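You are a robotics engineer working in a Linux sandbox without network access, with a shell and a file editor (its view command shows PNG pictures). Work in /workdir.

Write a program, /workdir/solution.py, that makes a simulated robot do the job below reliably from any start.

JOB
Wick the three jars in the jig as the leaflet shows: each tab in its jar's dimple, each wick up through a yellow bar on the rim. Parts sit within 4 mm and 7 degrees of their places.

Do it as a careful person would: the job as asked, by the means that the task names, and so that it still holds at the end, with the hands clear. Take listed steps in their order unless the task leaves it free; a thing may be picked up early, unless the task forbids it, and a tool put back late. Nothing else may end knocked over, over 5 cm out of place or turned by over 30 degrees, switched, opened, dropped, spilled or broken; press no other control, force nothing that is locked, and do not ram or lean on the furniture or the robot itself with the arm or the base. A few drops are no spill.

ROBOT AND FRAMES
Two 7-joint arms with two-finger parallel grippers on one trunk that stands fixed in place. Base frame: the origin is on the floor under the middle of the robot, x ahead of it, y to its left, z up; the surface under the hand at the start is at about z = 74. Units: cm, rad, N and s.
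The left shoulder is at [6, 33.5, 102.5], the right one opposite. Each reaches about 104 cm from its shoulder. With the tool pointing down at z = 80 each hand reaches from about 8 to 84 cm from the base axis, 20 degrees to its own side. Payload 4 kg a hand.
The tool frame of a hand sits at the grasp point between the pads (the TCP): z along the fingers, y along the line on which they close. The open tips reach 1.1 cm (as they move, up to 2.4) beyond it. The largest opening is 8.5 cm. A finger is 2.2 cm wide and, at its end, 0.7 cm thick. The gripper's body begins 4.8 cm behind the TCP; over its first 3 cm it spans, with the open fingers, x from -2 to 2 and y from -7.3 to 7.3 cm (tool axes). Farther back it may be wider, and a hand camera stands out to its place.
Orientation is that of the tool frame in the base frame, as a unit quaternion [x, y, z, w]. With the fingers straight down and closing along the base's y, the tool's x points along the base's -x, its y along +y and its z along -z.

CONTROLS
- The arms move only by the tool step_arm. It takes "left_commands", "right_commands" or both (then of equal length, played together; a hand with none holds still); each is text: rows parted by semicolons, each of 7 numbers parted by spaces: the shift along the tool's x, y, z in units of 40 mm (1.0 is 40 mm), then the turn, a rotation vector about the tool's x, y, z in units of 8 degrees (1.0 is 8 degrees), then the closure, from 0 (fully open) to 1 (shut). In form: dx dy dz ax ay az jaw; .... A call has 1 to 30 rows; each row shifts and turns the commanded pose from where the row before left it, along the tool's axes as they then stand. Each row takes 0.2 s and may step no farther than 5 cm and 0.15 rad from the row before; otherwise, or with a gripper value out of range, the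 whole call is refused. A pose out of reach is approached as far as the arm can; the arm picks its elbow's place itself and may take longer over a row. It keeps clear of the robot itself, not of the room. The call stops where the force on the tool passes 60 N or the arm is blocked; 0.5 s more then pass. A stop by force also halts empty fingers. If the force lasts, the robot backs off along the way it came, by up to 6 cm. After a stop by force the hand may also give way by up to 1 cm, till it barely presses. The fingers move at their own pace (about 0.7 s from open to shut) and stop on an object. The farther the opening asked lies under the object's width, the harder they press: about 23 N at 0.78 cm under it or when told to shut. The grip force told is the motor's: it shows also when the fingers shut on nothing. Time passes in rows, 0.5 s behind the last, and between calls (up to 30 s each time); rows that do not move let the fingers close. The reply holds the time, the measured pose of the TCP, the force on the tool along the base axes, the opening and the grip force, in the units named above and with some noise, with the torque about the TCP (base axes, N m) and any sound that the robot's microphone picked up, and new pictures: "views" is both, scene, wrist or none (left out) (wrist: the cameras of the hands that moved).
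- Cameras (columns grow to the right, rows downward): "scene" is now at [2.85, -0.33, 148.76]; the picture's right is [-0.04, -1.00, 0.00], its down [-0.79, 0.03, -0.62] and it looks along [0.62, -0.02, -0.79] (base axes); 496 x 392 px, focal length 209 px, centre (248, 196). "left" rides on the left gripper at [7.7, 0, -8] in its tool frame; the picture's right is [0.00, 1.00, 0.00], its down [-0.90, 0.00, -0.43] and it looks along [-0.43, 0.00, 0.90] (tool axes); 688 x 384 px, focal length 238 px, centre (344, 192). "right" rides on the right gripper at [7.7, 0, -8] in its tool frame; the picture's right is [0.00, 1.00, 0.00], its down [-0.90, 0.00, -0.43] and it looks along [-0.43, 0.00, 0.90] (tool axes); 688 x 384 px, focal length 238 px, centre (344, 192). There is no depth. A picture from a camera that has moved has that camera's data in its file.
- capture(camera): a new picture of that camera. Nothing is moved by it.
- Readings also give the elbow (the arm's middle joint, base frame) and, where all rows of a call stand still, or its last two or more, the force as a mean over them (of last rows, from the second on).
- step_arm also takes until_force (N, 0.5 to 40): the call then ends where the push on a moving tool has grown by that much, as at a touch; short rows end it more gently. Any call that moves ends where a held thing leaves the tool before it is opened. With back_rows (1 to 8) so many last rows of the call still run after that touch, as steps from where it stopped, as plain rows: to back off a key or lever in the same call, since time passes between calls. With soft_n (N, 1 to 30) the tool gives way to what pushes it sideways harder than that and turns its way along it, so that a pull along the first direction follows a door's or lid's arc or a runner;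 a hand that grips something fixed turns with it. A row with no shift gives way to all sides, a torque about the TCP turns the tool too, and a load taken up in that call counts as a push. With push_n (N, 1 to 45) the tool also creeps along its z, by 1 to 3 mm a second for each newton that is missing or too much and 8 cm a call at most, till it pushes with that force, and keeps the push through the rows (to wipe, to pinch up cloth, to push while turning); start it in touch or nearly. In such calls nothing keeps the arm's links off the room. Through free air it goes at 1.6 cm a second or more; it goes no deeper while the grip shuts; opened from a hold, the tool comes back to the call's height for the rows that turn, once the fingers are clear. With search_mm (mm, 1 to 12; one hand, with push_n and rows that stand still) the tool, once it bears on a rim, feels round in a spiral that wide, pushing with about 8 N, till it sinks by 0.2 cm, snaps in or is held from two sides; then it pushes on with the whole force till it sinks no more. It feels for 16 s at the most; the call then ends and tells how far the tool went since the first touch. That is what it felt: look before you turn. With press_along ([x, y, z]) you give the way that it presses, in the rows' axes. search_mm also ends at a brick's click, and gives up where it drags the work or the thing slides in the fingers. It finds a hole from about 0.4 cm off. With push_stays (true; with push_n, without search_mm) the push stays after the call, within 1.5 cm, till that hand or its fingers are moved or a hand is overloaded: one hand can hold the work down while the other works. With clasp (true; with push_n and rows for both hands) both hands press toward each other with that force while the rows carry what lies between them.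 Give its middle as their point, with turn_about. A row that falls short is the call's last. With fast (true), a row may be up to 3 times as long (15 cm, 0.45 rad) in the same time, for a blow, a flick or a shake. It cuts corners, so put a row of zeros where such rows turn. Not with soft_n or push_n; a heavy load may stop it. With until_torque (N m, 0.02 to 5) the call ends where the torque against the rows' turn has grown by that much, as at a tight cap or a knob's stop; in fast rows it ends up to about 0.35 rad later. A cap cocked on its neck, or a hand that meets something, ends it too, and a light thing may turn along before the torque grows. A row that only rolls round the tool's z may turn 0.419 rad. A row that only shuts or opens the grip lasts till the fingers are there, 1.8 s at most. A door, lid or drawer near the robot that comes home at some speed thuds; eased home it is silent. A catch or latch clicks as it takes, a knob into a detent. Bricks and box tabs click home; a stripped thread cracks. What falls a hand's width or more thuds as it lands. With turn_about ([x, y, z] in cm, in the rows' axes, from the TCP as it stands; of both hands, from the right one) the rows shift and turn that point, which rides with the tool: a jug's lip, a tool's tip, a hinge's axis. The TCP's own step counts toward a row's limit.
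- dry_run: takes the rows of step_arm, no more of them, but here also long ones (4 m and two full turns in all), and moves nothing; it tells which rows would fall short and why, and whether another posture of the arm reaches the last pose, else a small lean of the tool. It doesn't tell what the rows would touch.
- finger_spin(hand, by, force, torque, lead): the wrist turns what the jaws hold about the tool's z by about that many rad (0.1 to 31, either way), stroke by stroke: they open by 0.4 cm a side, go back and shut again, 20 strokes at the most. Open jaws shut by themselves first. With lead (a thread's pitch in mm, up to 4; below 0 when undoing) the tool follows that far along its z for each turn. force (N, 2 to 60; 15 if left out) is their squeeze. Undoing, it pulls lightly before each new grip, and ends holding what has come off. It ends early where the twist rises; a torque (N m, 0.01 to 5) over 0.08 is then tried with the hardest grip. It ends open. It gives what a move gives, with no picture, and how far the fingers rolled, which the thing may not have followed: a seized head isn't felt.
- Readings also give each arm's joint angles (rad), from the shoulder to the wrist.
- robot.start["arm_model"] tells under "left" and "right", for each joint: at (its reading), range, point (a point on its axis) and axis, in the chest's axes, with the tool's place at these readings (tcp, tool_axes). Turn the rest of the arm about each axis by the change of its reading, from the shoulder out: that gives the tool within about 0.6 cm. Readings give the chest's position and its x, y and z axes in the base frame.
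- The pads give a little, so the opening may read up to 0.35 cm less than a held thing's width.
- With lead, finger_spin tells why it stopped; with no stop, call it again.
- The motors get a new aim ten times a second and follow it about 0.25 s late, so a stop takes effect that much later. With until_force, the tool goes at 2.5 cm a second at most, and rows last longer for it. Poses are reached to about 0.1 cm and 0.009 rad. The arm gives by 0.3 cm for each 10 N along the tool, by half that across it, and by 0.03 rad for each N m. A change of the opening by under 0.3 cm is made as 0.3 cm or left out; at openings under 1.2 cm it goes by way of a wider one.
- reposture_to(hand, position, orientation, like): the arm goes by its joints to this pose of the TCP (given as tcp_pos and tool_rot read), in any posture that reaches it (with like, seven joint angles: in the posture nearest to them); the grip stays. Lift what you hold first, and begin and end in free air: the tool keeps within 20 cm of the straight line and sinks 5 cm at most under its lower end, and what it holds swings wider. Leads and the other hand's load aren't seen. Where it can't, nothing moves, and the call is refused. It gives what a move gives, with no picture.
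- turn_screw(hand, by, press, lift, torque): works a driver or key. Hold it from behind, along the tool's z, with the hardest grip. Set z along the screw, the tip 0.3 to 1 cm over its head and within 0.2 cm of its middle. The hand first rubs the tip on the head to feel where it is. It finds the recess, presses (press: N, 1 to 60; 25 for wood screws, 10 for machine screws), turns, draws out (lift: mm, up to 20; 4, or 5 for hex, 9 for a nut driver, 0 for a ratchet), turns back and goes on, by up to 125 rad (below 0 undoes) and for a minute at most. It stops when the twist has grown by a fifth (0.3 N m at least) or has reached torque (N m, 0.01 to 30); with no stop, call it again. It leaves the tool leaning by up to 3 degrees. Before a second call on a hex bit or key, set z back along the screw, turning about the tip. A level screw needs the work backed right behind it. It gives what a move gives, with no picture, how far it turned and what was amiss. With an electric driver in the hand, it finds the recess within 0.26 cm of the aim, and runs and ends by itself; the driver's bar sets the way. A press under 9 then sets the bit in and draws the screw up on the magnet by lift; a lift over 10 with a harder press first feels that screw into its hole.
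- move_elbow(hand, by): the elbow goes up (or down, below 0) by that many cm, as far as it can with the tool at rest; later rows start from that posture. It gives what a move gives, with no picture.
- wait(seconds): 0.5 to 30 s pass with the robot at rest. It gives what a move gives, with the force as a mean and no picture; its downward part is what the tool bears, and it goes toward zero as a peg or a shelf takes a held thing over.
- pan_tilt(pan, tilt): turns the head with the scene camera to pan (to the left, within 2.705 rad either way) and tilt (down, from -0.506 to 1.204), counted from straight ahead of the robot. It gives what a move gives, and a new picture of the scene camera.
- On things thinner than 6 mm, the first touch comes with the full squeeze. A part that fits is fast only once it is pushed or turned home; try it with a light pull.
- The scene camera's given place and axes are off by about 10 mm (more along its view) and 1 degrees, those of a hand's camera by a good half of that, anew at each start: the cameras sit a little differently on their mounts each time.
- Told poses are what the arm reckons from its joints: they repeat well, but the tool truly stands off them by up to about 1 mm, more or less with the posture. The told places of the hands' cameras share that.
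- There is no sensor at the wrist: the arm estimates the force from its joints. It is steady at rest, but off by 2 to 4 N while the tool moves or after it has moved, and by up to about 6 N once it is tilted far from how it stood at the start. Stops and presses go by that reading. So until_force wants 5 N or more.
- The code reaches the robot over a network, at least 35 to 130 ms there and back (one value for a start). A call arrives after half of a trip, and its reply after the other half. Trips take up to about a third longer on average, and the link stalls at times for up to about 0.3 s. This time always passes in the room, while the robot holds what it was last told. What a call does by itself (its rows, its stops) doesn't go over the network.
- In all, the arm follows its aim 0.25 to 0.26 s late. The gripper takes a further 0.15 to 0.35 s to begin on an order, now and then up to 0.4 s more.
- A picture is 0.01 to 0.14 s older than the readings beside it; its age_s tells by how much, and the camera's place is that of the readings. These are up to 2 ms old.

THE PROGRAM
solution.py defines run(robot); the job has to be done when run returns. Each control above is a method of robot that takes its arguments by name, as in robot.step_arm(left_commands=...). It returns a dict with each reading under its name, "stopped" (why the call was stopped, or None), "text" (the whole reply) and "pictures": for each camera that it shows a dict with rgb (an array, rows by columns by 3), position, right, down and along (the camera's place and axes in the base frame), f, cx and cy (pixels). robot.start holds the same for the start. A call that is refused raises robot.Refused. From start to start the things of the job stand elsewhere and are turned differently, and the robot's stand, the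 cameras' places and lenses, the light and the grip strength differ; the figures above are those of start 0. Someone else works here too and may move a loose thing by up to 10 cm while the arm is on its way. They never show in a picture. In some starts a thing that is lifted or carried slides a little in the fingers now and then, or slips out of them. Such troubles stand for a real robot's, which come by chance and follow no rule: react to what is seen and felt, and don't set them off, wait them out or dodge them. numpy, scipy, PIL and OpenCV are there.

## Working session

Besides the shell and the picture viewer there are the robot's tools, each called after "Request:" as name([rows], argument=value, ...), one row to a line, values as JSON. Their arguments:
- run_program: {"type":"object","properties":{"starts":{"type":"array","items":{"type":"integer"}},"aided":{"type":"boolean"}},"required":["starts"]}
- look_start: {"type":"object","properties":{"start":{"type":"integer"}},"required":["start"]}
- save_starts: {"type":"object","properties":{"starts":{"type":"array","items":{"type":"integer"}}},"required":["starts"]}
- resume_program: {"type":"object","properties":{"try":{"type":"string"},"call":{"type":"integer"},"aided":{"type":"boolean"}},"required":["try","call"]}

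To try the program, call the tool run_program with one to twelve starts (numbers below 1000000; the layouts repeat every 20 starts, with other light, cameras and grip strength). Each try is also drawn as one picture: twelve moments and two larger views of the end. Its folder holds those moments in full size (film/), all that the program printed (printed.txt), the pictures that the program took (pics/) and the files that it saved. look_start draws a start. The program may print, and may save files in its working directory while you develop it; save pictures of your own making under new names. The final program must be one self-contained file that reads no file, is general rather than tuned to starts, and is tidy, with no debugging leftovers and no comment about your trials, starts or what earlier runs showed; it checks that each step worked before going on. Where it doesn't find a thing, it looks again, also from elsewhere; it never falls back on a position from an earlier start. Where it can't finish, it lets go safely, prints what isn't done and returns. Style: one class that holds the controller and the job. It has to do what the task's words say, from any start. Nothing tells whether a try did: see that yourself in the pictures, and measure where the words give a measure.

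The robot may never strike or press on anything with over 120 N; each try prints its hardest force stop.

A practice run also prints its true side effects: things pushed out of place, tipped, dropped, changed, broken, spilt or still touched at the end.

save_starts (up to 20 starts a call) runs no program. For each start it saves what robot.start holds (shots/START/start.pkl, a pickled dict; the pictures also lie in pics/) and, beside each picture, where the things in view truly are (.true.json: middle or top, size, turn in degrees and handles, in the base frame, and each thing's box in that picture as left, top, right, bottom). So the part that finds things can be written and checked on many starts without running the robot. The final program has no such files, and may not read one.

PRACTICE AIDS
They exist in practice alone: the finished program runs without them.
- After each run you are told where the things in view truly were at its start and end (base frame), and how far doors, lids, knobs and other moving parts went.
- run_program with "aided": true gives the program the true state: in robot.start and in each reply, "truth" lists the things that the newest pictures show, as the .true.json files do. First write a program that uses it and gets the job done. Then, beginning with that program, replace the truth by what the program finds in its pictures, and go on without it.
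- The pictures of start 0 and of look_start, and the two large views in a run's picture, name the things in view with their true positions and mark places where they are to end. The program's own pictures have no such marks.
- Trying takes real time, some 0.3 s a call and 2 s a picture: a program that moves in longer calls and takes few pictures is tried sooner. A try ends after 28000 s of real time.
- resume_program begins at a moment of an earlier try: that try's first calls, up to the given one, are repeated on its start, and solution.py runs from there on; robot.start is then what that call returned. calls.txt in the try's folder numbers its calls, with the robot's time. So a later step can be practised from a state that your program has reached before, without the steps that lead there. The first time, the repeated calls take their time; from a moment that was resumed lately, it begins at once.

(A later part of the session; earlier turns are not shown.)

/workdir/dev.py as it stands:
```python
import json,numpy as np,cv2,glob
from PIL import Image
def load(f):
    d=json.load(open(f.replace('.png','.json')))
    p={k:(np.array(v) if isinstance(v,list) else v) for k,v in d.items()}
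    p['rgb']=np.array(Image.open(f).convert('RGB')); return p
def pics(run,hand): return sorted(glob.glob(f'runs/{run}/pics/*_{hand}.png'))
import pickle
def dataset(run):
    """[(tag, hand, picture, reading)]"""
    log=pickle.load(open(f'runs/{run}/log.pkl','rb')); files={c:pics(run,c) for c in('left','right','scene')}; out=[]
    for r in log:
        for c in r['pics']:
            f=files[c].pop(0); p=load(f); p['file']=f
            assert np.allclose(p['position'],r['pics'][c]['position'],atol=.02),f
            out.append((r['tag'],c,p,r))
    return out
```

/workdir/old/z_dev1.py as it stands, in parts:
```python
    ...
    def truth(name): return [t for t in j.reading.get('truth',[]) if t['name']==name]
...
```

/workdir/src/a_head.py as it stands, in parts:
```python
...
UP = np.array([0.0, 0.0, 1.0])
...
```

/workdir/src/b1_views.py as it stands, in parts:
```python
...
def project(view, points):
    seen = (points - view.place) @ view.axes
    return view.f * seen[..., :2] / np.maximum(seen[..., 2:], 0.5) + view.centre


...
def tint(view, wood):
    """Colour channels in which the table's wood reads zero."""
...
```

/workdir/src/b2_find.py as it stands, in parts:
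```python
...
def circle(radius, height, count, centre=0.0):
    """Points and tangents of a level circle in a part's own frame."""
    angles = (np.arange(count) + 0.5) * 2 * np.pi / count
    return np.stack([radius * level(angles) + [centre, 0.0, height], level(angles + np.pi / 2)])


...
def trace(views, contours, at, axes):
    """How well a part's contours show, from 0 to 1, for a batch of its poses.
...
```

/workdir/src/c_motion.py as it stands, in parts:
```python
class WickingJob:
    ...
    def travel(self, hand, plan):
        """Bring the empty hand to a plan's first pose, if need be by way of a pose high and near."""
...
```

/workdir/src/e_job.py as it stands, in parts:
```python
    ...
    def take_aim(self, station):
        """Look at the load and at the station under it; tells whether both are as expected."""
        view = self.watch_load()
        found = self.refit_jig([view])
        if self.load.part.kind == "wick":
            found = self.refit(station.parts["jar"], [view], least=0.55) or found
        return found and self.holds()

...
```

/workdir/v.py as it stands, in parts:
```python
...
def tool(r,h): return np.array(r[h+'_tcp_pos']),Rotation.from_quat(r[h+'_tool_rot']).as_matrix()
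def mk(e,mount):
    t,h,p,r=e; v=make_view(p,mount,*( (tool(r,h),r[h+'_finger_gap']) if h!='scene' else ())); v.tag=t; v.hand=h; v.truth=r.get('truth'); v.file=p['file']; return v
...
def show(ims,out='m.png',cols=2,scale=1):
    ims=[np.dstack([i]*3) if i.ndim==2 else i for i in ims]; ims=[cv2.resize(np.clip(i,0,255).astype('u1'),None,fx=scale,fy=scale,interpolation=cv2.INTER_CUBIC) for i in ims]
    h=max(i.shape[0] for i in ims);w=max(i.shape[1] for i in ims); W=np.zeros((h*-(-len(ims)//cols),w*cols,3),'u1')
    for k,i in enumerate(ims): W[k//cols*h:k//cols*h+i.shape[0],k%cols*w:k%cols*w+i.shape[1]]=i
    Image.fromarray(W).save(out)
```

Request:
run_program(starts=[5,8,13,17,6,7], aided=true)

```text
start 5: the program ran to its end; ended at 1041 s after 484 calls; force stops 0; side effects: none; picture: runs/009_start5/film.png
truly, at the start (base frame, cm): jar jig middle [59.0, 4.3, 75.3], turned -177.0 degrees; candle jar middle [52.0, 31.8, 76.9], turned 149.0 degrees; tabbed wick middle [73.3, -20.0, 78.7], turned -90.0 degrees; centring bar middle [62.1, -17.5, 75.1], turned 153.0 degrees; candle jar middle [64.8, 29.8, 77.3], turned 77.0 degrees; tabbed wick middle [73.3, -27.0, 78.7], turned -90.0 degrees; centring bar middle [63.8, -27.0, 75.1], turned 3.0 degrees; candle jar middle [74.1, 30.1, 77.3], turned -89.0 degrees; tabbed wick middle [73.3, -34.0, 78.7], turned -90.0 degrees; centring bar middle [53.9, -27.3, 74.7], turned -132.0 degrees; wick tray middle [67.8, -27.0, 74.6], turned -90.0 degrees
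truly, at the end (base frame, cm): jar jig middle [59.0, 4.3, 75.3], turned -177.0 degrees; candle jar middle [59.0, 4.3, 78.1], turned 92.0 degrees; tabbed wick middle [67.6, 4.7, 80.1], turned -57.0 degrees; centring bar middle [67.5, 4.7, 81.3], turned 92.0 degrees; candle jar middle [67.6, 4.7, 78.1], turned 50.0 degrees; centring bar middle [58.8, 4.2, 81.3], turned 92.0 degrees; candle jar middle [67.3, 12.4, 76.8], turned -84.0 degrees; centring bar middle [53.9, -27.3, 74.7], turned -132.0 degrees; wick tray middle [67.8, -27.0, 74.6], turned -90.0 degrees; jar tray middle [69.2, 30.6, 74.6], turned -89.0 degrees
96 t175   !STOP step_arm stopped in row 10 (left hand): the held thing left the tool; the commanded pose 
99 t181   !search left jar [56.41 10.25 84.96]
184 t397  !search left jar [44.57 19.98 75.20]
268 t619  !search left jar [44.57 19.97 75.20]
363 t858   !STOP step_arm stopped in row 3 (right hand): the held thing left the tool; the commanded pose 
366 t863   !search right wick [73.25 -20.01 86.25]
Not done: the jar at the near pocket.
Not done: the wick at the near pocket.
Not done: the bar at the near pocket.

start 8: the program ran to its end; ended at 991 s after 566 calls; force stops 0; side effects: none; picture: runs/009_start8/film.png
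truly, at the start (base frame, cm): jar jig middle [53.9, 9.5, 75.3], turned -156.0 degrees; candle jar middle [57.3, 32.9, 77.3], turned -65.0 degrees; tabbed wick middle [68.3, -15.0, 78.7], turned -90.0 degrees; centring bar middle [59.0, -18.6, 75.1], turned 43.0 degrees; candle jar middle [59.3, 44.2, 77.3], turned -18.0 degrees; tabbed wick middle [68.3, -22.0, 78.7], turned -90.0 degrees; centring bar middle [49.1, -24.9, 74.8], turned -91.0 degrees; candle jar middle [69.9, 38.1, 77.3], turned -93.0 degrees; tabbed wick middle [68.3, -29.0, 78.7], turned -90.0 degrees; centring bar middle [58.8, -28.5, 75.1], turned 7.0 degrees; jar tray middle [64.9, 38.9, 74.6], turned -93.0 degrees; wick tray middle [62.8, -22.0, 74.6], turned -90.0 degrees
truly, at the end (base frame, cm): jar jig middle [53.9, 9.5, 75.3], turned -156.0 degrees; candle jar middle [61.7, 12.8, 78.1], turned -103.0 degrees; tabbed wick middle [61.6, 12.8, 80.1], turned -68.0 degrees; centring bar middle [61.5, 12.7, 81.3], turned 113.0 degrees; candle jar middle [46.1, 6.2, 78.1], turned -85.0 degrees; tabbed wick middle [54.0, 9.6, 80.1], turned -36.0 degrees; centring bar middle [49.1, -24.9, 74.8], turned -91.0 degrees; candle jar middle [53.9, 9.6, 78.1], turned -129.0 degrees; tabbed wick middle [46.2, 6.3, 80.1], turned -37.0 degrees; centring bar middle [46.1, 6.3, 81.3], turned 114.0 degrees; wick tray middle [62.8, -22.0, 74.6], turned -90.0 degrees; jar tray middle [64.9, 38.9, 74.6], turned -93.0 degrees
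251 t407   !=bar_is_seated slot0 False
258 t417   !=bar_is_seated slot0 False
258 t417   !search right bar [54.23 8.93 81.52]
270 t444    !=wick_is_seated slot0 False
277 t457    !=wick_is_seated slot0 False
277 t457    !=wick_is_seated slot-1 False
284 t468  !=plan_righting right bar[54.28 8.85 80.78]t4y112 plan(w7.4 A22 l17 B23 l15 to[45.00 -8.00 74.00] c4.4/5.2)
299 t497   !search right bar [45.02 -8.00 74.69]
313 t530   !=fetch False
313 t530   !search right wick [53.95 9.34 80.10]
325 t556    !=wick_is_seated slot-1 False
344 t596    !=wick_is_seated slot-1 False
353 t616   !=fetch False
353 t616   !search right wick [53.90 9.54 80.32]
365 t642    !=wick_is_seated slot-1 False
453 t800   !put_down
459 t812   !search right bar [37.15 0.03 74.78]
509 t886   !put_down
516 t899   !search right bar [36.95 -3.99 74.78]
524 t912      !REFUSED reposture_to it found no way there; nothing moved
524 t912     !=travel right R False
559 t979  !=bar_is_seated slot-1 False
565 t987    !REFUSED reposture_to it found no way there; nothing moved
565 t987   !=travel right R False
Not done: the wick at the middle pocket.
Not done: the bar at the middle pocket.

start 13: the program ran to its end; ended at 720 s after 416 calls; force stops 0; side effects: none; picture: runs/009_start13/film.png
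truly, at the start (base frame, cm): jar jig middle [64.3, 0.6, 75.3], turned -164.0 degrees; candle jar middle [56.7, 33.0, 77.3], turned 119.0 degrees; tabbed wick middle [68.3, -15.0, 78.7], turned -90.0 degrees; centring bar middle [45.6, -15.5, 74.7], turned -54.0 degrees; candle jar middle [60.1, 48.4, 77.3], turned 159.0 degrees; tabbed wick middle [68.3, -22.0, 78.7], turned -90.0 degrees; centring bar middle [56.2, -20.0, 75.1], turned 2.0 degrees; candle jar middle [69.6, 38.1, 77.3], turned -93.0 degrees; tabbed wick middle [68.3, -29.0, 78.7], turned -90.0 degrees; centring bar middle [58.5, -26.8, 75.1], turned 168.0 degrees; wick tray middle [62.8, -22.0, 74.6], turned -90.0 degrees; jar tray middle [64.6, 38.9, 74.6], turned -93.0 degrees; wicking leaflet middle [89.8, 8.0, 87.3], turned -90.0 degrees
truly, at the end (base frame, cm): jar jig middle [64.3, 0.6, 75.3], turned -164.0 degrees; candle jar middle [72.5, 2.9, 78.1], turned 75.0 degrees; tabbed wick middle [72.4, 2.9, 80.1], turned -73.0 degrees; centring bar middle [64.3, 0.4, 81.3], turned -73.0 degrees; candle jar middle [56.2, -1.8, 78.1], turned 86.0 degrees; tabbed wick middle [64.2, 0.4, 80.1], turned -75.0 degrees; centring bar middle [56.2, -1.8, 81.3], turned -74.0 degrees; candle jar middle [64.3, 0.5, 78.1], turned -131.0 degrees; tabbed wick middle [56.2, -1.8, 80.1], turned -69.0 degrees; centring bar middle [58.5, -26.8, 75.1], turned 168.0 degrees; wick tray middle [62.8, -22.0, 74.6], turned -90.0 degrees; jar tray middle [64.6, 38.9, 74.6], turned -93.0 degrees
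222 t355   !=bar_is_seated slot1 False
229 t364   !=bar_is_seated slot1 False
229 t364   !search right bar [72.49 2.30 81.55]
241 t388    !=wick_is_seated slot1 False
248 t399    !=wick_is_seated slot1 False
248 t399  !=plan_righting right bar[72.57 2.25 80.80]t5y107 plan(w7.4 A17 l28 B16 l25 to[45.00 -4.00 74.00] c2.4/3.4)
262 t427   !search right bar [45.09 -3.90 74.82]
276 t460   !=fetch False
276 t460   !search right wick [72.50 2.56 80.10]
300 t510    !=wick_is_seated slot-1 False
319 t553    !=wick_is_seated slot-1 False
408 t704  !=bar_is_seated slot-1 False
Not done: the wick at the far pocket.
Not done: the bar at the far pocket.

start 17: the program ran to its end; ended at 2505 s after 1037 calls; force stops 0; side effects: none; picture: runs/009_start17/film.png
truly, at the start (base frame, cm): jar jig middle [63.4, 14.3, 75.3], turned 30.0 degrees; candle jar middle [59.6, 39.1, 77.3], turned -90.0 degrees; tabbed wick middle [67.7, -9.1, 78.7], turned -85.0 degrees; centring bar middle [48.0, -10.0, 74.8], turned 92.0 degrees; candle jar middle [60.3, 50.6, 77.3], turned -90.0 degrees; tabbed wick middle [68.2, -16.0, 78.7], turned -85.0 degrees; centring bar middle [58.7, -16.8, 75.1], turned 8.0 degrees; candle jar middle [68.8, 44.6, 77.3], turned -90.0 degrees; tabbed wick middle [68.8, -23.0, 78.7], turned -85.0 degrees; centring bar middle [54.1, -23.4, 75.1], turned 83.0 degrees; wick tray middle [62.7, -16.5, 74.6], turned -85.0 degrees; jar tray middle [63.8, 45.1, 74.6], turned -90.0 degrees; wicking leaflet middle [89.9, 16.7, 87.3], turned -91.0 degrees
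truly, at the end (base frame, cm): jar jig middle [63.4, 14.3, 75.3], turned 30.0 degrees; candle jar middle [70.8, 18.6, 78.1], turned -117.0 degrees; tabbed wick middle [70.2, 19.8, 79.8], turned -70.0 degrees; centring bar middle [48.0, -10.0, 74.8], turned 92.0 degrees; candle jar middle [56.0, 10.1, 78.1], turned -150.0 degrees; tabbed wick middle [70.7, 19.8, 80.2], turned -41.0 degrees; centring bar middle [58.7, -16.8, 75.1], turned 8.0 degrees; candle jar middle [63.4, 14.2, 78.1], turned -120.0 degrees; tabbed wick middle [43.7, 4.4, 78.3], turned -54.0 degrees; centring bar middle [54.1, -23.4, 75.1], turned 83.0 degrees; jar tray middle [63.8, 45.1, 74.6], turned -90.0 degrees; wick tray middle [62.7, -16.5, 74.6], turned -85.0 degrees
149 t258   !=wick_is_seated slot1 False
156 t267   !=wick_is_seated slot1 False
156 t267   !search right wick [70.85 18.80 80.10]
285 t547   !=wick_is_seated slot1 False
292 t556   !=wick_is_seated slot1 False
292 t556   !search right wick [70.54 18.41 80.10]
377 t778  !search right wick [64.84 2.57 75.80]
501 t1062   !put_down
507 t1075   !search right wick [44.91 4.02 78.29]
594 t1303  !search right wick [64.87 2.65 75.80]
681 t1536  !search right wick [57.45 -1.73 75.80]
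768 t1772  !search right wick [57.45 -1.73 75.80]
855 t2008  !search right wick [50.10 -5.88 75.80]
942 t2247  !search right wick [50.10 -5.88 75.80]
Not done: the wick at the far pocket.
Not done: the bar at the far pocket.
Not done: the wick at the middle pocket.
Not done: the bar at the middle pocket.
Not done: the wick at the near pocket.
Not done: the bar at the near pocket.

start 6: the program ran to its end; ended at 777 s after 424 calls; force stops 0; side effects: none; picture: runs/009_start6/film.png
truly, at the start (base frame, cm): jar jig middle [57.8, 3.6, 75.3], turned 38.0 degrees; candle jar middle [53.6, 27.0, 77.3], turned -90.0 degrees; tabbed wick middle [63.3, -20.0, 78.7], turned -90.0 degrees; centring bar middle [54.6, -19.1, 75.1], turned 5.0 degrees; candle jar middle [50.7, 36.4, 77.3], turned -109.0 degrees; tabbed wick middle [63.3, -27.0, 78.7], turned -90.0 degrees; centring bar middle [53.8, -27.0, 75.1], turned 3.0 degrees; candle jar middle [62.8, 32.5, 77.3], turned -90.0 degrees; tabbed wick middle [63.3, -34.0, 78.7], turned -90.0 degrees; centring bar middle [53.8, -33.5, 75.1], turned 7.0 degrees; wick tray middle [57.8, -27.0, 74.6], turned -90.0 degrees; jar tray middle [57.8, 33.0, 74.6], turned -90.0 degrees; wicking leaflet middle [85.1, 1.6, 87.3], turned -95.0 degrees
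truly, at the end (base frame, cm): jar jig middle [57.8, 3.6, 75.3], turned 38.0 degrees; candle jar middle [64.5, 8.9, 78.1], turned -112.0 degrees; tabbed wick middle [64.6, 8.9, 80.1], turned -52.0 degrees; centring bar middle [64.5, 8.9, 81.3], turned -52.0 degrees; candle jar middle [51.2, -1.7, 78.1], turned -161.0 degrees; tabbed wick middle [57.7, 3.7, 80.1], turned -53.0 degrees; centring bar middle [57.7, 3.7, 81.3], turned -52.0 degrees; candle jar middle [57.7, 3.7, 78.1], turned -142.0 degrees; tabbed wick middle [51.3, -1.7, 80.1], turned -52.0 degrees; centring bar middle [41.4, -8.7, 74.7], turned -52.0 degrees; wick tray middle [57.8, -27.0, 74.6], turned -90.0 degrees; jar tray middle [57.8, 33.0, 74.6], turned -90.0 degrees
265 t432   !put_down
271 t445   !search right bar [41.02 -7.94 74.81]
289 t484   !=fetch False
290 t486   !search right bar [41.44 -8.53 74.81]
308 t524   !=fetch False
309 t526   !search right bar [41.45 -8.53 74.81]
327 t565   !=fetch False
328 t567   !search right bar [41.47 -8.52 74.81]
346 t606   !=fetch False
347 t607   !search right bar [41.46 -8.51 74.81]
365 t646   !=fetch False
366 t648   !search right bar [41.45 -8.52 74.81]
384 t688   !=fetch False
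385 t689   !search right bar [41.45 -8.52 74.81]
403 t728   !=fetch False
404 t729   !search right bar [41.42 -8.54 74.81]
Not done: the bar at the near pocket.

start 7: the program ran to its end; ended at 2194 s after 1347 calls; force stops 0; side effects: none; picture: runs/009_start7/film.png
truly, at the start (base frame, cm): jar jig middle [57.3, 11.8, 75.3], turned -15.0 degrees; candle jar middle [59.7, 32.9, 77.3], turned 64.0 degrees; tabbed wick middle [69.8, -15.9, 78.7], turned -97.0 degrees; centring bar middle [57.8, -15.8, 75.1], turned -132.0 degrees; candle jar middle [60.0, 42.4, 77.3], turned 63.0 degrees; tabbed wick middle [69.0, -22.9, 78.7], turned -97.0 degrees; centring bar middle [58.8, -23.9, 75.1], turned -21.0 degrees; candle jar middle [71.4, 34.4, 77.3], turned -88.0 degrees; tabbed wick middle [68.1, -29.8, 78.7], turned -97.0 degrees; centring bar middle [58.8, -28.2, 75.1], turned 0.0 degrees; wick tray middle [63.5, -22.2, 74.6], turned -97.0 degrees
truly, at the end (base frame, cm): jar jig middle [57.3, 11.8, 75.3], turned -15.0 degrees; candle jar middle [65.5, 9.7, 78.1], turned 140.0 degrees; centring bar middle [65.3, 9.8, 81.3], turned -105.0 degrees; candle jar middle [60.0, 42.4, 77.3], turned 63.0 degrees; centring bar middle [58.8, -23.9, 75.1], turned -21.0 degrees; candle jar middle [45.4, 4.0, 76.9], turned -58.0 degrees; centring bar middle [58.8, -28.2, 75.1], turned 0.0 degrees; wick tray middle [63.5, -22.2, 74.6], turned -97.0 degrees; jar tray middle [66.4, 34.7, 74.6], turned -88.0 degrees
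6   !put_down
386 t585   !search left jar [52.91 -0.03 77.38]
435 t652   !put_down
441 t661   !search left jar [53.03 0.02 77.53]
490 t730   !put_down
496 t739   !search left jar [53.07 0.06 77.38]
545 t808   !put_down
551 t816   !search left jar [53.02 -0.11 77.46]
600 t885   !put_down
606 t894   !search left jar [52.93 -0.02 77.27]
655 t961   !put_down
661 t970   !search left jar [52.84 0.01 77.33]
710 t1038   !put_down
716 t1047   !search left jar [52.94 0.01 77.49]
765 t1117   !put_down
771 t1126   !search left jar [36.96 16.05 77.31]
820 t1210   !put_down
826 t1219   !search left jar [36.98 15.99 77.38]
875 t1302   !put_down
881 t1312   !search left jar [37.03 15.98 77.21]
930 t1396   !put_down
936 t1405   !search left jar [45.02 3.98 77.27]
985 t1489   !put_down
991 t1498   !search left jar [44.87 4.07 77.25]
1040 t1582   !put_down
1046 t1591   !search left jar [45.06 4.01 77.22]
1095 t1675   !put_down
1101 t1684   !search left jar [45.04 4.00 77.25]
1150 t1768   !put_down
1156 t1776   !search left jar [44.94 4.10 77.34]
1193 t1852  !=plan_righting right bar[57.86 -15.67 76.26]t180y-132 plan(w7.4 A138 l-45 B165 l45 to[45.00 -16.00 74.31] c3.1/9.1)
1199 t1866   !=fetch False
1200 t1868   !search right bar [57.90 -15.76 75.51]
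1212 t1899  !=plan_righting right bar[57.88 -15.69 76.26]t180y-132 plan(w7.4 A138 l-45 B165 l45 to[45.00 -16.00 74.31] c3.1/9.0)
1218 t1911   !=fetch False
1219 t1913   !search right bar [57.93 -15.76 75.51]
1231 t1944  !=plan_righting right bar[57.89 -15.69 76.26]t180y-132 plan(w7.4 A138 l-45 B165 l45 to[45.00 -16.00 74.31] c3.1/9.0)
1237 t1956   !=fetch False
1238 t1958   !search right bar [57.93 -15.75 75.51]
1250 t1990  !=plan_righting right bar[57.88 -15.69 76.26]t180y-132 plan(w7.4 A138 l-45 B165 l45 to[45.00 -16.00 74.31] c3.1/9.0)
1256 t2002   !=fetch False
1257 t2004   !search right bar [57.92 -15.76 75.51]
1269 t2035  !=plan_righting right bar[57.89 -15.69 76.26]t180y-132 plan(w7.4 A138 l-45 B165 l45 to[45.00 -16.00 74.31] c3.1/9.0)
1275 t2047   !=fetch False
1276 t2049   !search right bar [57.91 -15.76 75.51]
1288 t2080  !=plan_righting right bar[57.89 -15.68 76.26]t180y-132 plan(w7.4 A138 l-45 B165 l45 to[45.00 -16.00 74.31] c3.1/9.0)
1302 t2107   !search right bar [45.00 -16.00 75.66]
Not done: the jar at the middle pocket.
Not done: the wick at the middle pocket.
Not done: the bar at the middle pocket.
Not done: the jar at the near pocket.
Not done: the wick at the near pocket.
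Not done: the bar at the near pocket.
```

```bash
cd /workdir && cat > tr.sh <<'E'
#!/bin/bash
# tr.sh run from to  : trace lines between call numbers
awk -v a=$2 -v b=$3 '$1>=a && $1<=b' runs/$1/trace.txt | grep -v "=travel.*True" | grep -v "^[0-9]* t[0-9]*  *fetch\|  carry \|=tour\|  glance\|=glance\|take_aim.*True" | sed -E 's/^([0-9]+) t[0-9]+ +/\1 /; s/fit_contours/fc/; s/<t0.0y0.0> //g' | cut -c1-${4:-170}
E
chmod +x tr.sh; ./tr.sh 009_start7 0 115; echo ------; ./tr.sh 009_start5 90 130
```

```text
1 survey right
1 tour right [53.00 -22.00 74.00] #1
4 =find_border ([63.23 -54.79 74.00] -1.58 0.68)
4 =find_border ([80.45 -0.74 74.00] 0.01 0.76)
4 =note leaflet leaflet[79.95 5.26 74.00]t0y1
4 tour right [59.23 -19.74 74.00]
16 =calibrate ([-0.20 -0.20 -0.45 -0.00 -0.01 -0.01] A 0.17)
16 =note tray tray[63.44 -22.07 74.36]t0y83
16 locate_jig right #6
16 =find_jig ([57.28 11.53 74.36] <t0.0y-15.0> 0.59)
16 =note jig jig[57.28 11.53 74.36]t0y-15
16 =locate_jig True
16 scan wick #6 [59.23 -19.74 74.00]
16 =find_upright ([68.09 -29.61 74.76] 0.79) ([69.75 -15.78 74.76] 0.79) ([68.95 -22.71 74.76] 0.78) ([56.06 -17.78 74.76] 0.46) ([55.96 -22.79 74.76] 0.46)
16 =note wick wick[68.09 -29.61 74.76]t0y0
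16 =note wick wick[69.75 -15.78 74.76]t0y0
16 =note wick wick[68.95 -22.71 74.76]t0y0
16 scan bar #6 [59.23 -19.74 74.00]
16 =find_bars ([57.86 -15.67 76.26] <t180.0y-132.4> 0.91) ([58.82 -23.90 76.26] <t180.0y-21.2> 0.81) ([58.80 -28.11 76.26] <t180.0y-0.2> 0.77)
16 =note bar bar[57.86 -15.67 76.26]t180y-132
16 =note bar bar[58.82 -23.90 76.26]t180y-21
16 =note bar bar[58.80 -28.11 76.26]t180y-0
16 =survey True
17 survey left
17 tour left [53.00 22.00 74.36] #1
20 tour left [61.73 31.47 74.36]
32 =calibrate ([-0.33 -0.57 -0.42 -0.00 0.01 0.00] A 0.13)
32 =note tray tray[63.53 -20.36 74.31]t0y83
32 =note tray tray[66.40 34.72 74.31]t0y92
32 locate_jig left #6
32 =find_jig ([57.30 12.09 74.31] <t0.0y-14.9> 0.62)
32 =locate_jig True
32 scan jar #6 [61.73 31.47 74.36]
32 =find_upright ([71.28 34.28 74.71] 0.72) ([59.67 32.82 74.71] 0.71) ([60.09 42.19 74.71] 0.71) ([58.74 37.48 74.71] 0.43) ([71.43 39.48 74.71] 0.40)
32 =note jar jar[71.28 34.28 74.71]t0y0
32 =note jar jar[59.67 32.82 74.71]t0y0
32 =note jar jar[60.09 42.19 74.71]t0y0
32 =survey True
32 tackle jar slot1
32 =plan_seating left jar[59.67 32.82 74.71]t0y0 slot1 plan(w5.6 A0 l25 B-15 l25 to[65.51 9.90 75.51] c0.0/0.7)
34 =fc ([59.83 32.96 74.71] 0.78)
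37 =fc ([59.86 32.98 74.71] 0.77)
39 =fc ([59.95 33.12 74.71] 0.72)
41 =fetch True
43 =fc ([59.70 32.96 77.91] 0.76)
44 lower_into slot1
45 =fc ([65.63 9.84 77.91] <t0.0y-14.9> 0.76)
45 =fc ([57.33 11.99 74.31] <t0.0y-15.1> 0.57)
46 bring [65.53 9.78 77.71] -> [65.53 9.78 77.71] 6 True
47 =fc ([65.53 9.83 77.71] <t0.0y-14.9> 0.75)
47 =fc ([57.34 11.90 74.31] <t0.0y-15.2> 0.56)
48 bring [65.54 9.68 77.71] -> [65.54 9.68 77.71]  True
49 bring [65.54 9.68 74.51] -> [65.74 9.62 76.65] 5 True
50 bring [65.74 9.62 77.45] -> [65.74 9.62 77.45]  True
51 =fc ([65.58 9.60 77.45] <t0.6y-15.1> 0.75)
51 =fc ([57.34 11.92 74.31] <t0.0y-15.2> 0.56)
52 bring [65.60 9.89 77.45] -> [65.60 9.89 77.45]  True
53 bring [65.60 9.89 74.51] -> [65.52 9.80 76.86] 5 True
54 bring [65.52 9.80 77.66] -> [65.52 9.80 77.66]  True
55 =fc ([65.63 9.94 77.66] <t0.6y-15.0> 0.75)
55 =fc ([57.30 11.96 74.31] <t0.0y-15.2> 0.56)
56 bring [65.45 9.55 77.66] -> [65.45 9.55 77.66]  True
57 bring [65.45 9.55 74.51] -> [65.61 9.71 76.76] 5 True
58 bring [65.61 9.71 77.56] -> [65.61 9.71 77.56]  True
59 =fc ([65.42 9.51 77.56] <t0.6y-14.9> 0.78)
59 =fc ([57.36 11.96 74.31] <t0.0y-15.5> 0.57)
60 bring [65.74 9.64 77.56] -> [65.74 9.64 77.56]  True
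61 bring [65.74 9.64 74.51] -> [65.52 9.58 76.64] 5 True
62 bring [65.52 9.58 77.44] -> [65.52 9.58 77.44]  True
63 =fc ([65.69 9.66 77.44] <t0.4y-14.9> 0.76)
63 =fc ([57.36 11.94 74.31] <t0.0y-15.3> 0.57)
64 bring [65.36 9.75 77.44] -> [65.36 9.75 77.44]  True
65 bring [65.36 9.75 74.51] -> [65.34 9.77 76.92] 5 True
66 bring [65.34 9.77 77.72] -> [65.34 9.77 77.72]  True
67 =fc ([65.38 9.75 77.72] <t0.2y-14.9> 0.76)
67 =fc ([57.36 11.94 74.31] <t0.0y-15.2> 0.58)
68 bring [65.56 9.71 77.72] -> [65.56 9.71 77.72]  True
69 bring [65.56 9.71 74.51] -> [65.57 9.69 76.81] 5 True
69 =lower_into False
69 !put_down
75 !search left jar [52.89 0.07 77.27]
75 tour left [52.89 0.07 74.31]
87 =fc ([57.37 11.74 74.31] <t0.0y-15.2> 0.62)
87 scan jar #5 [52.89 0.07 74.31]
87 =fc ([52.52 0.21 74.37] <t0.0y-14.9> 0.55)
87 =find_upright ([52.49 0.22 74.31] 0.57) ([66.98 -16.53 74.71] 0.49) ([57.41 -16.08 74.71] 0.45) ([67.31 -11.30 74.71] 0.44) ([56.21 -10.06 74.71] 0.42)
87 tackle jar slot1
87 =plan_seating left jar[52.52 0.21 74.37]t0y-15 slot1 plan(w5.6 A-45 l25 B-15 l25 to[65.57 9.51 75.51] c0.0/0.6)
89 =fc ([52.72 0.13 74.37] <t0.0y-14.9> 0.64)
92 =fc ([52.85 0.01 74.37] <t0.0y-14.9> 0.59)
94 =fc ([52.74 -0.12 74.37] <t0.0y-14.9> 0.63)
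96 =fetch True
98 =fc ([52.52 0.21 77.92] <t0.0y-14.9> 0.65)
99 lower_into slot1
100 =fc ([65.67 9.56 77.91] <t0.0y14.8> 0.75)
100 =fc ([57.30 11.96 74.31] <t0.0y-15.2> 0.57)
101 bring [65.50 9.73 77.71] -> [65.50 9.73 77.71] 6 True
102 =fc ([65.54 9.74 77.71] <t0.0y14.8> 0.74)
102 =fc ([57.30 11.94 74.31] <t0.0y-15.3> 0.57)
103 bring [65.50 9.70 77.71] -> [65.50 9.70 77.71]  True
104 bring [65.50 9.70 74.51] -> [65.69 9.75 76.83] 5 True
105 bring [65.69 9.75 77.63] -> [65.69 9.75 77.63]  True
106 =fc ([65.51 9.68 77.63] <t0.2y14.7> 0.75)
106 =fc ([57.32 11.97 74.31] <t0.0y-15.3> 0.56)
107 bring [65.57 9.92 77.63] -> [65.57 9.92 77.63]  True
108 bring [65.57 9.92 74.51] -> [65.45 9.87 76.98] 5 True
109 bring [65.45 9.87 77.78] -> [65.45 9.87 77.78]  True
110 =fc ([65.56 9.94 77.78] <t0.2y14.7> 0.74)
110 =fc ([57.33 11.94 74.31] <t0.0y-15.3> 0.57)
111 bring [65.48 9.51 77.78] -> [65.48 9.51 77.78]  True
112 bring [65.48 9.51 74.51] -> [65.54 9.56 76.87] 5 True
113 bring [65.54 9.56 77.67] -> [65.54 9.56 77.67]  True
114 =fc ([65.54 9.58 77.67] <t0.3y14.7> 0.75)
114 =fc ([57.33 11.98 74.31] <t0.0y-15.4> 0.57)
115 bring [65.72 9.68 77.67] -> [65.72 9.68 77.67]  True
------
91 =fc ([74.22 30.14 74.40] 0.79)
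93 =fetch True
95 =fc ([74.12 29.99 82.01] 0.83)
96 !STOP step_arm stopped in row 10 (left hand): the held thing left the tool; the commanded pose 
99 !search left jar [56.41 10.25 84.96]
99 tour left [56.41 10.25 74.00]
112 =fc ([59.05 4.34 74.00] <t0.0y2.5> 0.64)
112 =fc ([67.42 4.71 75.20] <t0.0y-28.0> 0.64)
112 =jar_is_seated slot1 True
112 =fc ([58.95 4.42 75.20] <t0.2y-57.4> 0.67)
112 =jar_is_seated slot0 True
112 scan jar #5 [56.41 10.25 74.00]
112 =fc ([56.39 10.40 82.06] <t0.2y-20.5> 0.23)
112 =find_upright ([66.57 5.18 76.60] 0.45) ([58.66 4.93 76.60] 0.43) ([65.33 12.34 74.00] 0.40) ([67.43 12.12 74.00] 0.39) ([63.34 12.17 74.00] 0.35)
112 tour left [66.00 12.00 74.00]
124 =fc ([59.06 4.35 74.00] <t0.0y2.5> 0.67)
124 =fc ([67.47 4.69 75.20] <t0.0y-28.1> 0.66)
124 =jar_is_seated slot1 True
124 =fc ([59.01 4.39 75.20] <t0.2y-57.5> 0.76)
124 =jar_is_seated slot0 True
124 scan jar #5 [66.00 12.00 74.00]
124 =find_upright ([59.62 4.96 76.60] 0.48) ([67.38 5.55 76.60] 0.44) ([67.43 12.58 74.00] 0.36) ([74.88 19.45 74.40] 0.33) ([62.23 19.45 74.40] 0.32)
124 tour left [44.00 12.00 74.00]
```

```bash
cd /workdir && ./tr.sh 009_start6 255 290; echo ------; ./tr.sh 009_start13 198 250;  echo ------; ./tr.sh 009_start17 125 170
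```

```text
255 =fit_bar ([51.41 -1.81 85.32] <t0.5y-52.3> 0.61)
255 =fc ([57.78 3.55 74.03] <t0.0y38.2> 0.53)
256 bring [51.34 -1.68 85.32] -> [51.34 -1.68 85.32]  True
257 bring [51.34 -1.68 79.53] -> [51.30 -1.73 84.52] 5 True
258 bring [51.30 -1.73 85.32] -> [51.30 -1.73 85.32]  True
259 =fit_bar ([51.37 -1.68 85.32] <t0.2y-51.5> 0.62)
259 =fc ([57.73 3.51 74.03] <t0.0y38.2> 0.53)
260 bring [50.96 -1.96 85.32] -> [50.96 -1.96 85.32]  True
261 bring [50.96 -1.96 79.53] -> [50.97 -1.90 84.02] 5 True
262 bring [50.97 -1.90 84.82] -> [50.97 -1.90 84.82]  True
263 =fit_bar ([50.91 -1.92 84.82] <t0.1y-52.5> 0.59)
263 =fc ([57.67 3.44 74.03] <t0.0y38.1> 0.52)
264 bring [51.06 -1.90 84.82] -> [51.06 -1.90 84.82]  True
265 bring [51.06 -1.90 79.53] -> [51.11 -1.94 84.50] 5 True
265 =lower_into False
265 !put_down
271 !search right bar [41.02 -7.94 74.81]
271 tour right [41.02 -7.94 74.03]
283 scan bar #5 [41.02 -7.94 74.03]
283 =fit_bar ([41.43 -8.64 74.06] <t0.1y-51.9> 0.87)
283 =find_bars ([41.44 -8.65 74.03] <t0.0y-51.9> 0.87) ([57.83 3.70 80.42] <t4.1y-54.2> 0.56) ([57.38 5.54 81.79] <t132.9y-154.5> 0.25)
283 tackle bar slot-1
283 =plan_seating right bar[41.43 -8.64 74.06]t0y-52 slot-1 plan(w7.4 A38 l15 B38 l15 to[51.06 -1.90 80.53] c0.4/1.4)
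285 =fit_bar ([41.41 -8.65 74.06] <t0.1y-51.8> 0.95)
287 =fit_bar ([41.44 -8.53 74.06] <t0.1y-50.9> 0.91)
289 =fit_bar ([41.35 -8.72 74.06] <t0.1y-57.3> 0.21)
289 !=fetch False
290 !search right bar [41.44 -8.53 74.81]
290 tour right [41.44 -8.53 74.03]
------
198 bring [72.42 2.95 84.82] -> [72.42 2.95 84.82]  True
199 bring [72.42 2.95 79.50] -> [72.31 2.95 81.02] 5 True
200 bring [72.31 2.95 81.82] -> [72.31 2.95 81.82]  True
201 =fit_bar ([72.47 2.89 81.82] <t0.2y-74.0> 0.65)
201 =fc ([64.44 0.56 74.00] <t0.0y16.3> 0.72)
202 bring [72.50 2.56 81.82] -> [72.50 2.56 81.82]  True
203 bring [72.50 2.56 79.50] -> [72.53 2.53 81.04] 5 True
204 bring [72.53 2.53 81.84] -> [72.53 2.53 81.84]  True
205 =fit_bar ([72.46 2.48 81.84] <t0.0y-73.6> 0.67)
205 =fc ([64.44 0.53 74.00] <t0.0y16.2> 0.74)
206 bring [72.64 2.77 81.84] -> [72.64 2.77 81.84]  True
207 bring [72.64 2.77 79.50] -> [72.62 2.76 81.04] 5 True
208 bring [72.62 2.76 81.84] -> [72.62 2.76 81.84]  True
209 =fit_bar ([72.65 2.91 81.84] <t0.1y-73.4> 0.64)
209 =fc ([64.44 0.56 74.00] <t0.0y16.2> 0.74)
210 bring [72.25 2.69 81.84] -> [72.25 2.69 81.84]  True
211 bring [72.25 2.69 79.50] -> [72.23 2.66 81.02] 5 True
212 bring [72.23 2.66 81.82] -> [72.23 2.66 81.82]  True
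213 =fit_bar ([72.24 2.62 81.82] <t0.1y-74.3> 0.64)
213 =fc ([64.44 0.54 74.00] <t0.0y16.2> 0.74)
214 bring [72.44 2.73 81.82] -> [72.44 2.73 81.82]  True
215 bring [72.44 2.73 79.50] -> [72.42 2.77 81.02] 5 True
215 =lower_into True
222 =fc ([64.47 0.57 74.00] <t0.0y16.3> 0.69)
222 =fc ([72.66 2.80 75.20] <t0.2y-44.1> 0.56)
222 =fit_bar ([72.46 2.22 80.82] <t4.1y106.5> 0.92)
222 =fc ([72.42 2.22 76.12] 0.70)
222 !=bar_is_seated slot1 False
222 tour right [72.63 2.95 75.20] #3
229 =fc ([64.44 0.59 74.00] <t0.0y16.3> 0.69)
229 =fc ([72.66 2.82 75.20] <t0.2y-44.1> 0.53)
229 =fit_bar ([72.55 2.26 80.80] <t5.2y106.8> 0.80)
229 =fc ([72.44 2.24 76.10] 0.73)
229 !=bar_is_seated slot1 False
229 !search right bar [72.49 2.30 81.55]
229 tour right [72.49 2.30 74.00]
241 =fc ([64.45 0.57 74.00] <t0.0y16.3> 0.71)
241 =fc ([72.68 2.85 75.20] <t0.2y-44.1> 0.52)
241 =fc ([72.54 2.80 75.80] <t1.3y-0.0> 0.32)
241 !=wick_is_seated slot1 False
241 tour right [72.61 2.96 75.20] #3
248 =fc ([64.45 0.59 74.00] <t0.0y16.3> 0.69)
248 =fc ([72.63 2.86 75.20] <t0.2y-44.1> 0.54)
248 =fc ([72.54 2.84 75.81] <t3.8y-0.0> 0.42)
248 !=wick_is_seated slot1 False
248 =fc ([64.45 0.52 75.20] <t0.0y-44.0> 0.67)
248 =fc ([64.27 0.43 75.80] <t0.8y0.0> 0.45)
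248 =wick_is_seated slot0 True
248 =fc ([56.35 -1.86 75.20] <t0.2y-73.9> 0.66)
248 =fc ([56.26 -1.85 75.80] <t1.7y0.0> 0.43)
248 =wick_is_seated slot-1 True
248 scan bar #5 [72.49 2.30 74.00]
248 =fit_bar ([72.57 2.25 80.80] <t5.2y106.6> 0.85)
248 =find_bars ([72.48 2.36 80.51] <t0.0y-73.6> 0.80) ([72.52 2.29 80.51] <t0.0y-73.1> 0.75) ([83.93 -1.09 74.80] <t90.0y170.9> 0.10) ([84.56 -9.05 77.92] <t84.5y128.0> 0
248 tackle wick slot1
248 !=plan_righting right bar[72.57 2.25 80.80]t5y107 plan(w7.4 A17 l28 B16 l25 to[45.00 -4.00 74.00] c2.4/3.4)
250 =fit_bar ([72.56 2.18 80.80] <t5.2y106.2> 0.91)
------
125 bring [70.67 18.60 76.95] -> [70.67 18.60 76.95]  True
126 bring [70.67 18.60 74.80] -> [70.71 18.66 76.13] 5 True
127 bring [70.71 18.66 76.93] -> [70.71 18.66 76.93]  True
128 =fc ([70.85 18.55 76.93] <t0.2y29.4> 0.25)
128 =fc ([63.57 14.36 74.00] <t0.0y29.6> 0.67)
128 =fc ([70.84 18.45 75.20] <t0.0y-30.1> 0.64)
129 bring [70.94 18.28 76.93] -> [70.94 18.28 76.93]  True
130 bring [70.94 18.28 74.80] -> [70.92 18.26 76.18] 5 True
131 bring [70.92 18.26 76.98] -> [70.92 18.26 76.98]  True
132 =fc ([71.14 18.18 76.98] <t0.2y29.4> 0.29)
132 =fc ([63.55 14.37 74.00] <t0.0y29.6> 0.68)
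132 =fc ([70.87 18.47 75.20] <t0.0y-30.1> 0.64)
133 bring [71.05 18.56 76.98] -> [71.05 18.56 76.98]  True
134 bring [71.05 18.56 74.80] -> [71.03 18.54 76.15] 5 True
135 bring [71.03 18.54 76.95] -> [71.03 18.54 76.95]  True
136 =fc ([70.89 18.41 76.95] <t0.2y29.4> 0.32)
136 =fc ([63.54 14.37 74.00] <t0.0y29.6> 0.67)
136 =fc ([70.90 18.48 75.20] <t0.0y-30.1> 0.63)
137 bring [70.73 18.38 76.95] -> [70.73 18.38 76.95]  True
138 bring [70.73 18.38 74.80] -> [70.75 18.40 76.16] 5 True
139 bring [70.75 18.40 76.96] -> [70.75 18.40 76.96]  True
140 =fc ([70.87 18.46 76.96] <t0.2y29.4> 0.25)
140 =fc ([63.55 14.37 74.00] <t0.0y29.6> 0.67)
140 =fc ([70.86 18.47 75.20] <t0.0y-30.1> 0.64)
141 bring [70.86 18.47 76.96] -> [70.86 18.47 76.96]  True
142 bring [70.86 18.47 74.80] -> [70.84 18.45 76.15] 5 True
142 =lower_into True
149 =fc ([63.57 14.42 74.00] <t0.0y29.6> 0.67)
149 =fc ([70.89 18.53 75.20] <t0.0y-30.1> 0.56)
149 =fc ([70.94 18.44 75.81] <t4.0y0.1> 0.18)
149 !=wick_is_seated slot1 False
149 tour right [70.95 18.62 75.20] #3
156 =fc ([63.47 14.40 74.00] <t0.0y29.7> 0.65)
156 =fc ([70.85 18.59 75.20] <t0.0y-30.0> 0.56)
156 =fc ([70.85 18.73 75.80] <t0.9y0.0> 0.16)
156 !=wick_is_seated slot1 False
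156 !search right wick [70.85 18.80 80.10]
156 tour right [70.85 18.80 74.00]
166 =fc ([63.47 14.39 74.00] <t0.0y29.7> 0.66)
166 =fc ([70.89 18.59 75.20] <t0.0y-30.0> 0.55)
166 =jar_is_seated slot1 True
166 =fc ([63.45 14.30 75.20] <t0.2y-30.0> 0.62)
166 =jar_is_seated slot0 True
166 =fc ([56.08 10.13 75.20] <t0.3y-60.1> 0.67)
166 =jar_is_seated slot-1 True
166 scan wick #4 [70.85 18.80 74.00]
166 =fc ([70.05 18.84 75.80] <t0.9y0.0> 0.29)
166 =find_upright ([69.69 17.93 76.60] 0.46) ([73.28 33.91 74.40] 0.28) ([52.96 36.84 74.40] 0.27) ([87.08 4.32 74.00] 0.26) ([64.88 15.65 76.60] 0.25)
166 =find_fallen_wicks ([86.58 0.18 76.10] <t43.0y140.5> 0.51) ([69.62 17.84 77.20] <t1.0y31.4> 0.47) ([86.57 1.38 75.17] <t41.2y138.4> 0.42) ([51.66 9.63 77.22] <t37.1y7
166 tour right [66.00 14.00 74.00]
```

```bash
cd /workdir && cat > w.py <<'E'
from v import *
_c={}
def L(run):
    if run not in _c:
        log,mount,wood=pickle.load(open(f'runs/{run}/log2.pkl','rb')); files={c:pics(run,c) for c in('left','right','scene')}; out=[]
        for r in log:
            for c in r['pics']:
                if files[c]: out.append((r['n'],c,files[c].pop(0),r))
        _c[run]=out,mount,wood
    return _c[run]
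def W(run,a,b=None,tag=''):
    out,mount,wood=L(run); V=[]
    for n,c,f,r in out:
        if a<=n<=(b or a) and c!='scene' and tag in r['tag']:
            p=load(f); p['file']=f; v=tint(mk((r['tag'],c,p,r),mount[c]),wood[c]); v.n=n; v.reading=r; V.append(v)
    return V
def tr(v,name): return [(np.round(t['centre'],2).tolist(),t.get('turn')) for t in v.truth if name in t['name']]
def crop(v,pt,r=70,size=420,draw=None):
    c=project(v,np.array(pt,float)); k=size/(2*r)
    M=np.array([[k,0,size/2-k*c[0]],[0,k,size/2-k*c[1]]]); im=cv2.warpAffine(v.rgb,M,(size,size),flags=cv2.INTER_CUBIC)
    for pts,col in draw or []:
        for p in project(v,np.array(pts,float).reshape(-1,3)): cv2.circle(im,tuple(int(x) for x in np.round((p-c)*k+size/2)),1,col,-1)
    cv2.putText(im,f'{v.n}',(4,16),0,.5,(255,0,0),1); return im
E
cat > q.py <<'E'
from w import *
v=W('009_start17',100,150)
print(v[0].truth[2])
for x in v: print(x.n,x.tag,np.round(x.tool[0],2),round(x.gap,2),tr(x,'wick')[:3], x.reading['right_ft_force'])
E
python3 q.py | cut -c1-330; ./tr.sh 009_start17 100 125
```

```text
{'name': 'tabbed wick', 'centre': [67.7, -9.1, 78.7], 'size': [2.0, 2.0, 8.6], 'yaw': -85.0, 'tilt': 0, 'foot_top_z': [74.4, 83.0]}
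102 carry/glance [47.38 12.52 91.48] 8.53 [([67.7, -9.1, 78.7], None), ([68.2, -16.0, 78.7], None), ([68.8, -23.0, 78.7], None)] [-0.7, -0.1, -0.7]
104 carry/glance [53.6   1.45 91.45] 8.53 [([67.7, -9.1, 78.7], None), ([68.2, -16.0, 78.7], None), ([68.8, -23.0, 78.7], None)] [-0.9, 0.5, -0.3]
107 carry/fetch [66.22 -8.98 91.49] 8.53 [([67.7, -9.1, 78.7], None), ([68.2, -16.0, 78.7], None), ([68.8, -23.0, 78.7], None)] [0.8, 1.6, -0.7]
110 carry/fetch [66.24 -9.05 86.53] 2.96 [([67.7, -9.1, 78.7], None), ([68.2, -16.0, 78.7], None), ([68.8, -23.0, 78.7], None)] [0.7, 1.3, -1.8]
112 carry/fetch [66.24 -9.09 83.24] 2.96 [([67.7, -9.1, 78.7], None), ([68.2, -16.0, 78.7], None), ([68.8, -23.0, 78.7], None)] [1.1, 2.3, 1.5]
116 tackle/carry [66.22 -8.98 90.83] 0.27 [([67.6, -9.0, 86.3], None), ([68.2, -16.0, 78.7], None), ([68.8, -23.0, 78.7], None)] [1.6, 0.3, -1.0]
118 lower_into/take_aim [69.45 17.73 90.86] 0.27 [([70.6, 18.5, 86.3], None), ([68.2, -16.0, 78.7], None), ([68.8, -23.0, 78.7], None)] [-0.2, 0.9, -0.4]
120 lower_into/take_aim [68.58 17.3  86.  ] 0.27 [([69.8, 18.0, 81.5], None), ([68.2, -16.0, 78.7], None), ([68.8, -23.0, 78.7], None)] [2.3, 0.8, -0.2]
124 lower_into/take_aim [68.52 17.16 85.76] 0.27 [([69.7, 17.9, 81.2], None), ([68.2, -16.0, 78.7], None), ([68.8, -23.0, 78.7], None)] [0.6, 2.0, -0.6]
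128 lower_into/take_aim [68.4  17.3  85.74] 0.27 [([69.6, 18.0, 81.2], None), ([68.2, -16.0, 78.7], None), ([68.8, -23.0, 78.7], None)] [-0.4, 1.0, 0.6]
132 lower_into/take_aim [68.68 16.96 85.82] 0.27 [([69.9, 17.7, 81.3], None), ([68.2, -16.0, 78.7], None), ([68.8, -23.0, 78.7], None)] [0.2, 2.1, -2.3]
136 lower_into/take_aim [68.78 17.27 85.71] 0.27 [([70.0, 18.0, 81.2], None), ([68.2, -16.0, 78.7], None), ([68.8, -23.0, 78.7], None)] [1.1, 2.3, -0.5]
140 lower_into/take_aim [68.5  17.09 85.72] 0.27 [([69.7, 17.8, 81.2], None), ([68.2, -16.0, 78.7], None), ([68.8, -23.0, 78.7], None)] [-0.1, 1.3, -2.4]
147 carry/glance [59.93 19.57 91.47] 8.53 [([69.8, 17.9, 80.4], None), ([68.2, -16.0, 78.7], None), ([68.8, -23.0, 78.7], None)] [1.0, 3.7, -0.4]
149 carry/glance [66.17  8.48 91.54] 8.53 [([69.8, 17.9, 80.4], None), ([68.2, -16.0, 78.7], None), ([68.8, -23.0, 78.7], None)] [1.3, 1.4, -1.4]
104 =fc ([63.35 14.35 74.00] <t0.0y29.5> 0.68)
104 =fc ([55.95 10.03 75.20] <t0.3y-60.3> 0.64)
104 =jar_is_seated slot-1 True
104 tackle wick slot1
105 =plan_seating right wick[67.65 -9.00 74.40]t0y0 slot1 plan(w0.3 A0 l35 B30 l35 to[70.66 18.44 75.80] c0.3/1.2)
107 =fc ([67.69 -9.00 74.40] 0.77)
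110 =fc ([67.71 -9.03 74.40] 0.77)
112 =fc ([67.71 -9.05 74.40] 0.76)
114 =fetch True
116 =fc ([68.46 -9.24 82.00] 0.31)
117 lower_into slot1
118 =fc ([71.65 18.98 82.00] <t0.0y29.5> 0.57)
118 =fc ([63.52 14.42 74.00] <t0.0y29.5> 0.69)
118 =fc ([70.82 18.47 75.20] <t0.0y-30.3> 0.47)
119 bring [70.83 18.50 77.20] -> [70.83 18.50 77.20] 6 True
120 =fc ([70.74 18.41 77.20] <t0.0y29.5> 0.28)
120 =fc ([63.54 14.40 74.00] <t0.0y29.5> 0.67)
120 =fc ([70.81 18.44 75.20] <t0.0y-30.2> 0.62)
121 bring [70.81 18.44 77.20] -> [70.81 18.44 77.20]  True
122 bring [70.81 18.44 74.80] -> [70.78 18.48 76.15] 5 True
123 bring [70.78 18.48 76.95] -> [70.78 18.48 76.95]  True
124 =fc ([70.80 18.41 76.95] <t0.2y29.5> 0.31)
124 =fc ([63.54 14.39 74.00] <t0.0y29.5> 0.67)
124 =fc ([70.77 18.42 75.20] <t0.0y-30.2> 0.65)
125 bring [70.67 18.60 76.95] -> [70.67 18.60 76.95]  True
```

```bash
cd /workdir && cat > q.py <<'E'
from w import *
ims=[]
for run,ns in (('009_start17',(116,118,120)),('008_start1',(117,119,121))):
  for n in ns:
    v=W(run,n)[0]; t=min([t for t in v.truth if 'tabbed' in t['name']],key=lambda t:np.linalg.norm(t['centre']-v.tool[0]))
    foot=np.array(t['centre'])-4.3*UP
    ims.append(crop(v,foot+UP*2,60,450,[(foot+circle(1,.1,12)[0],(255,0,0))]))
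show(ims,'m.png',3)
E
python3 q.py
```

```text
(no output)
```

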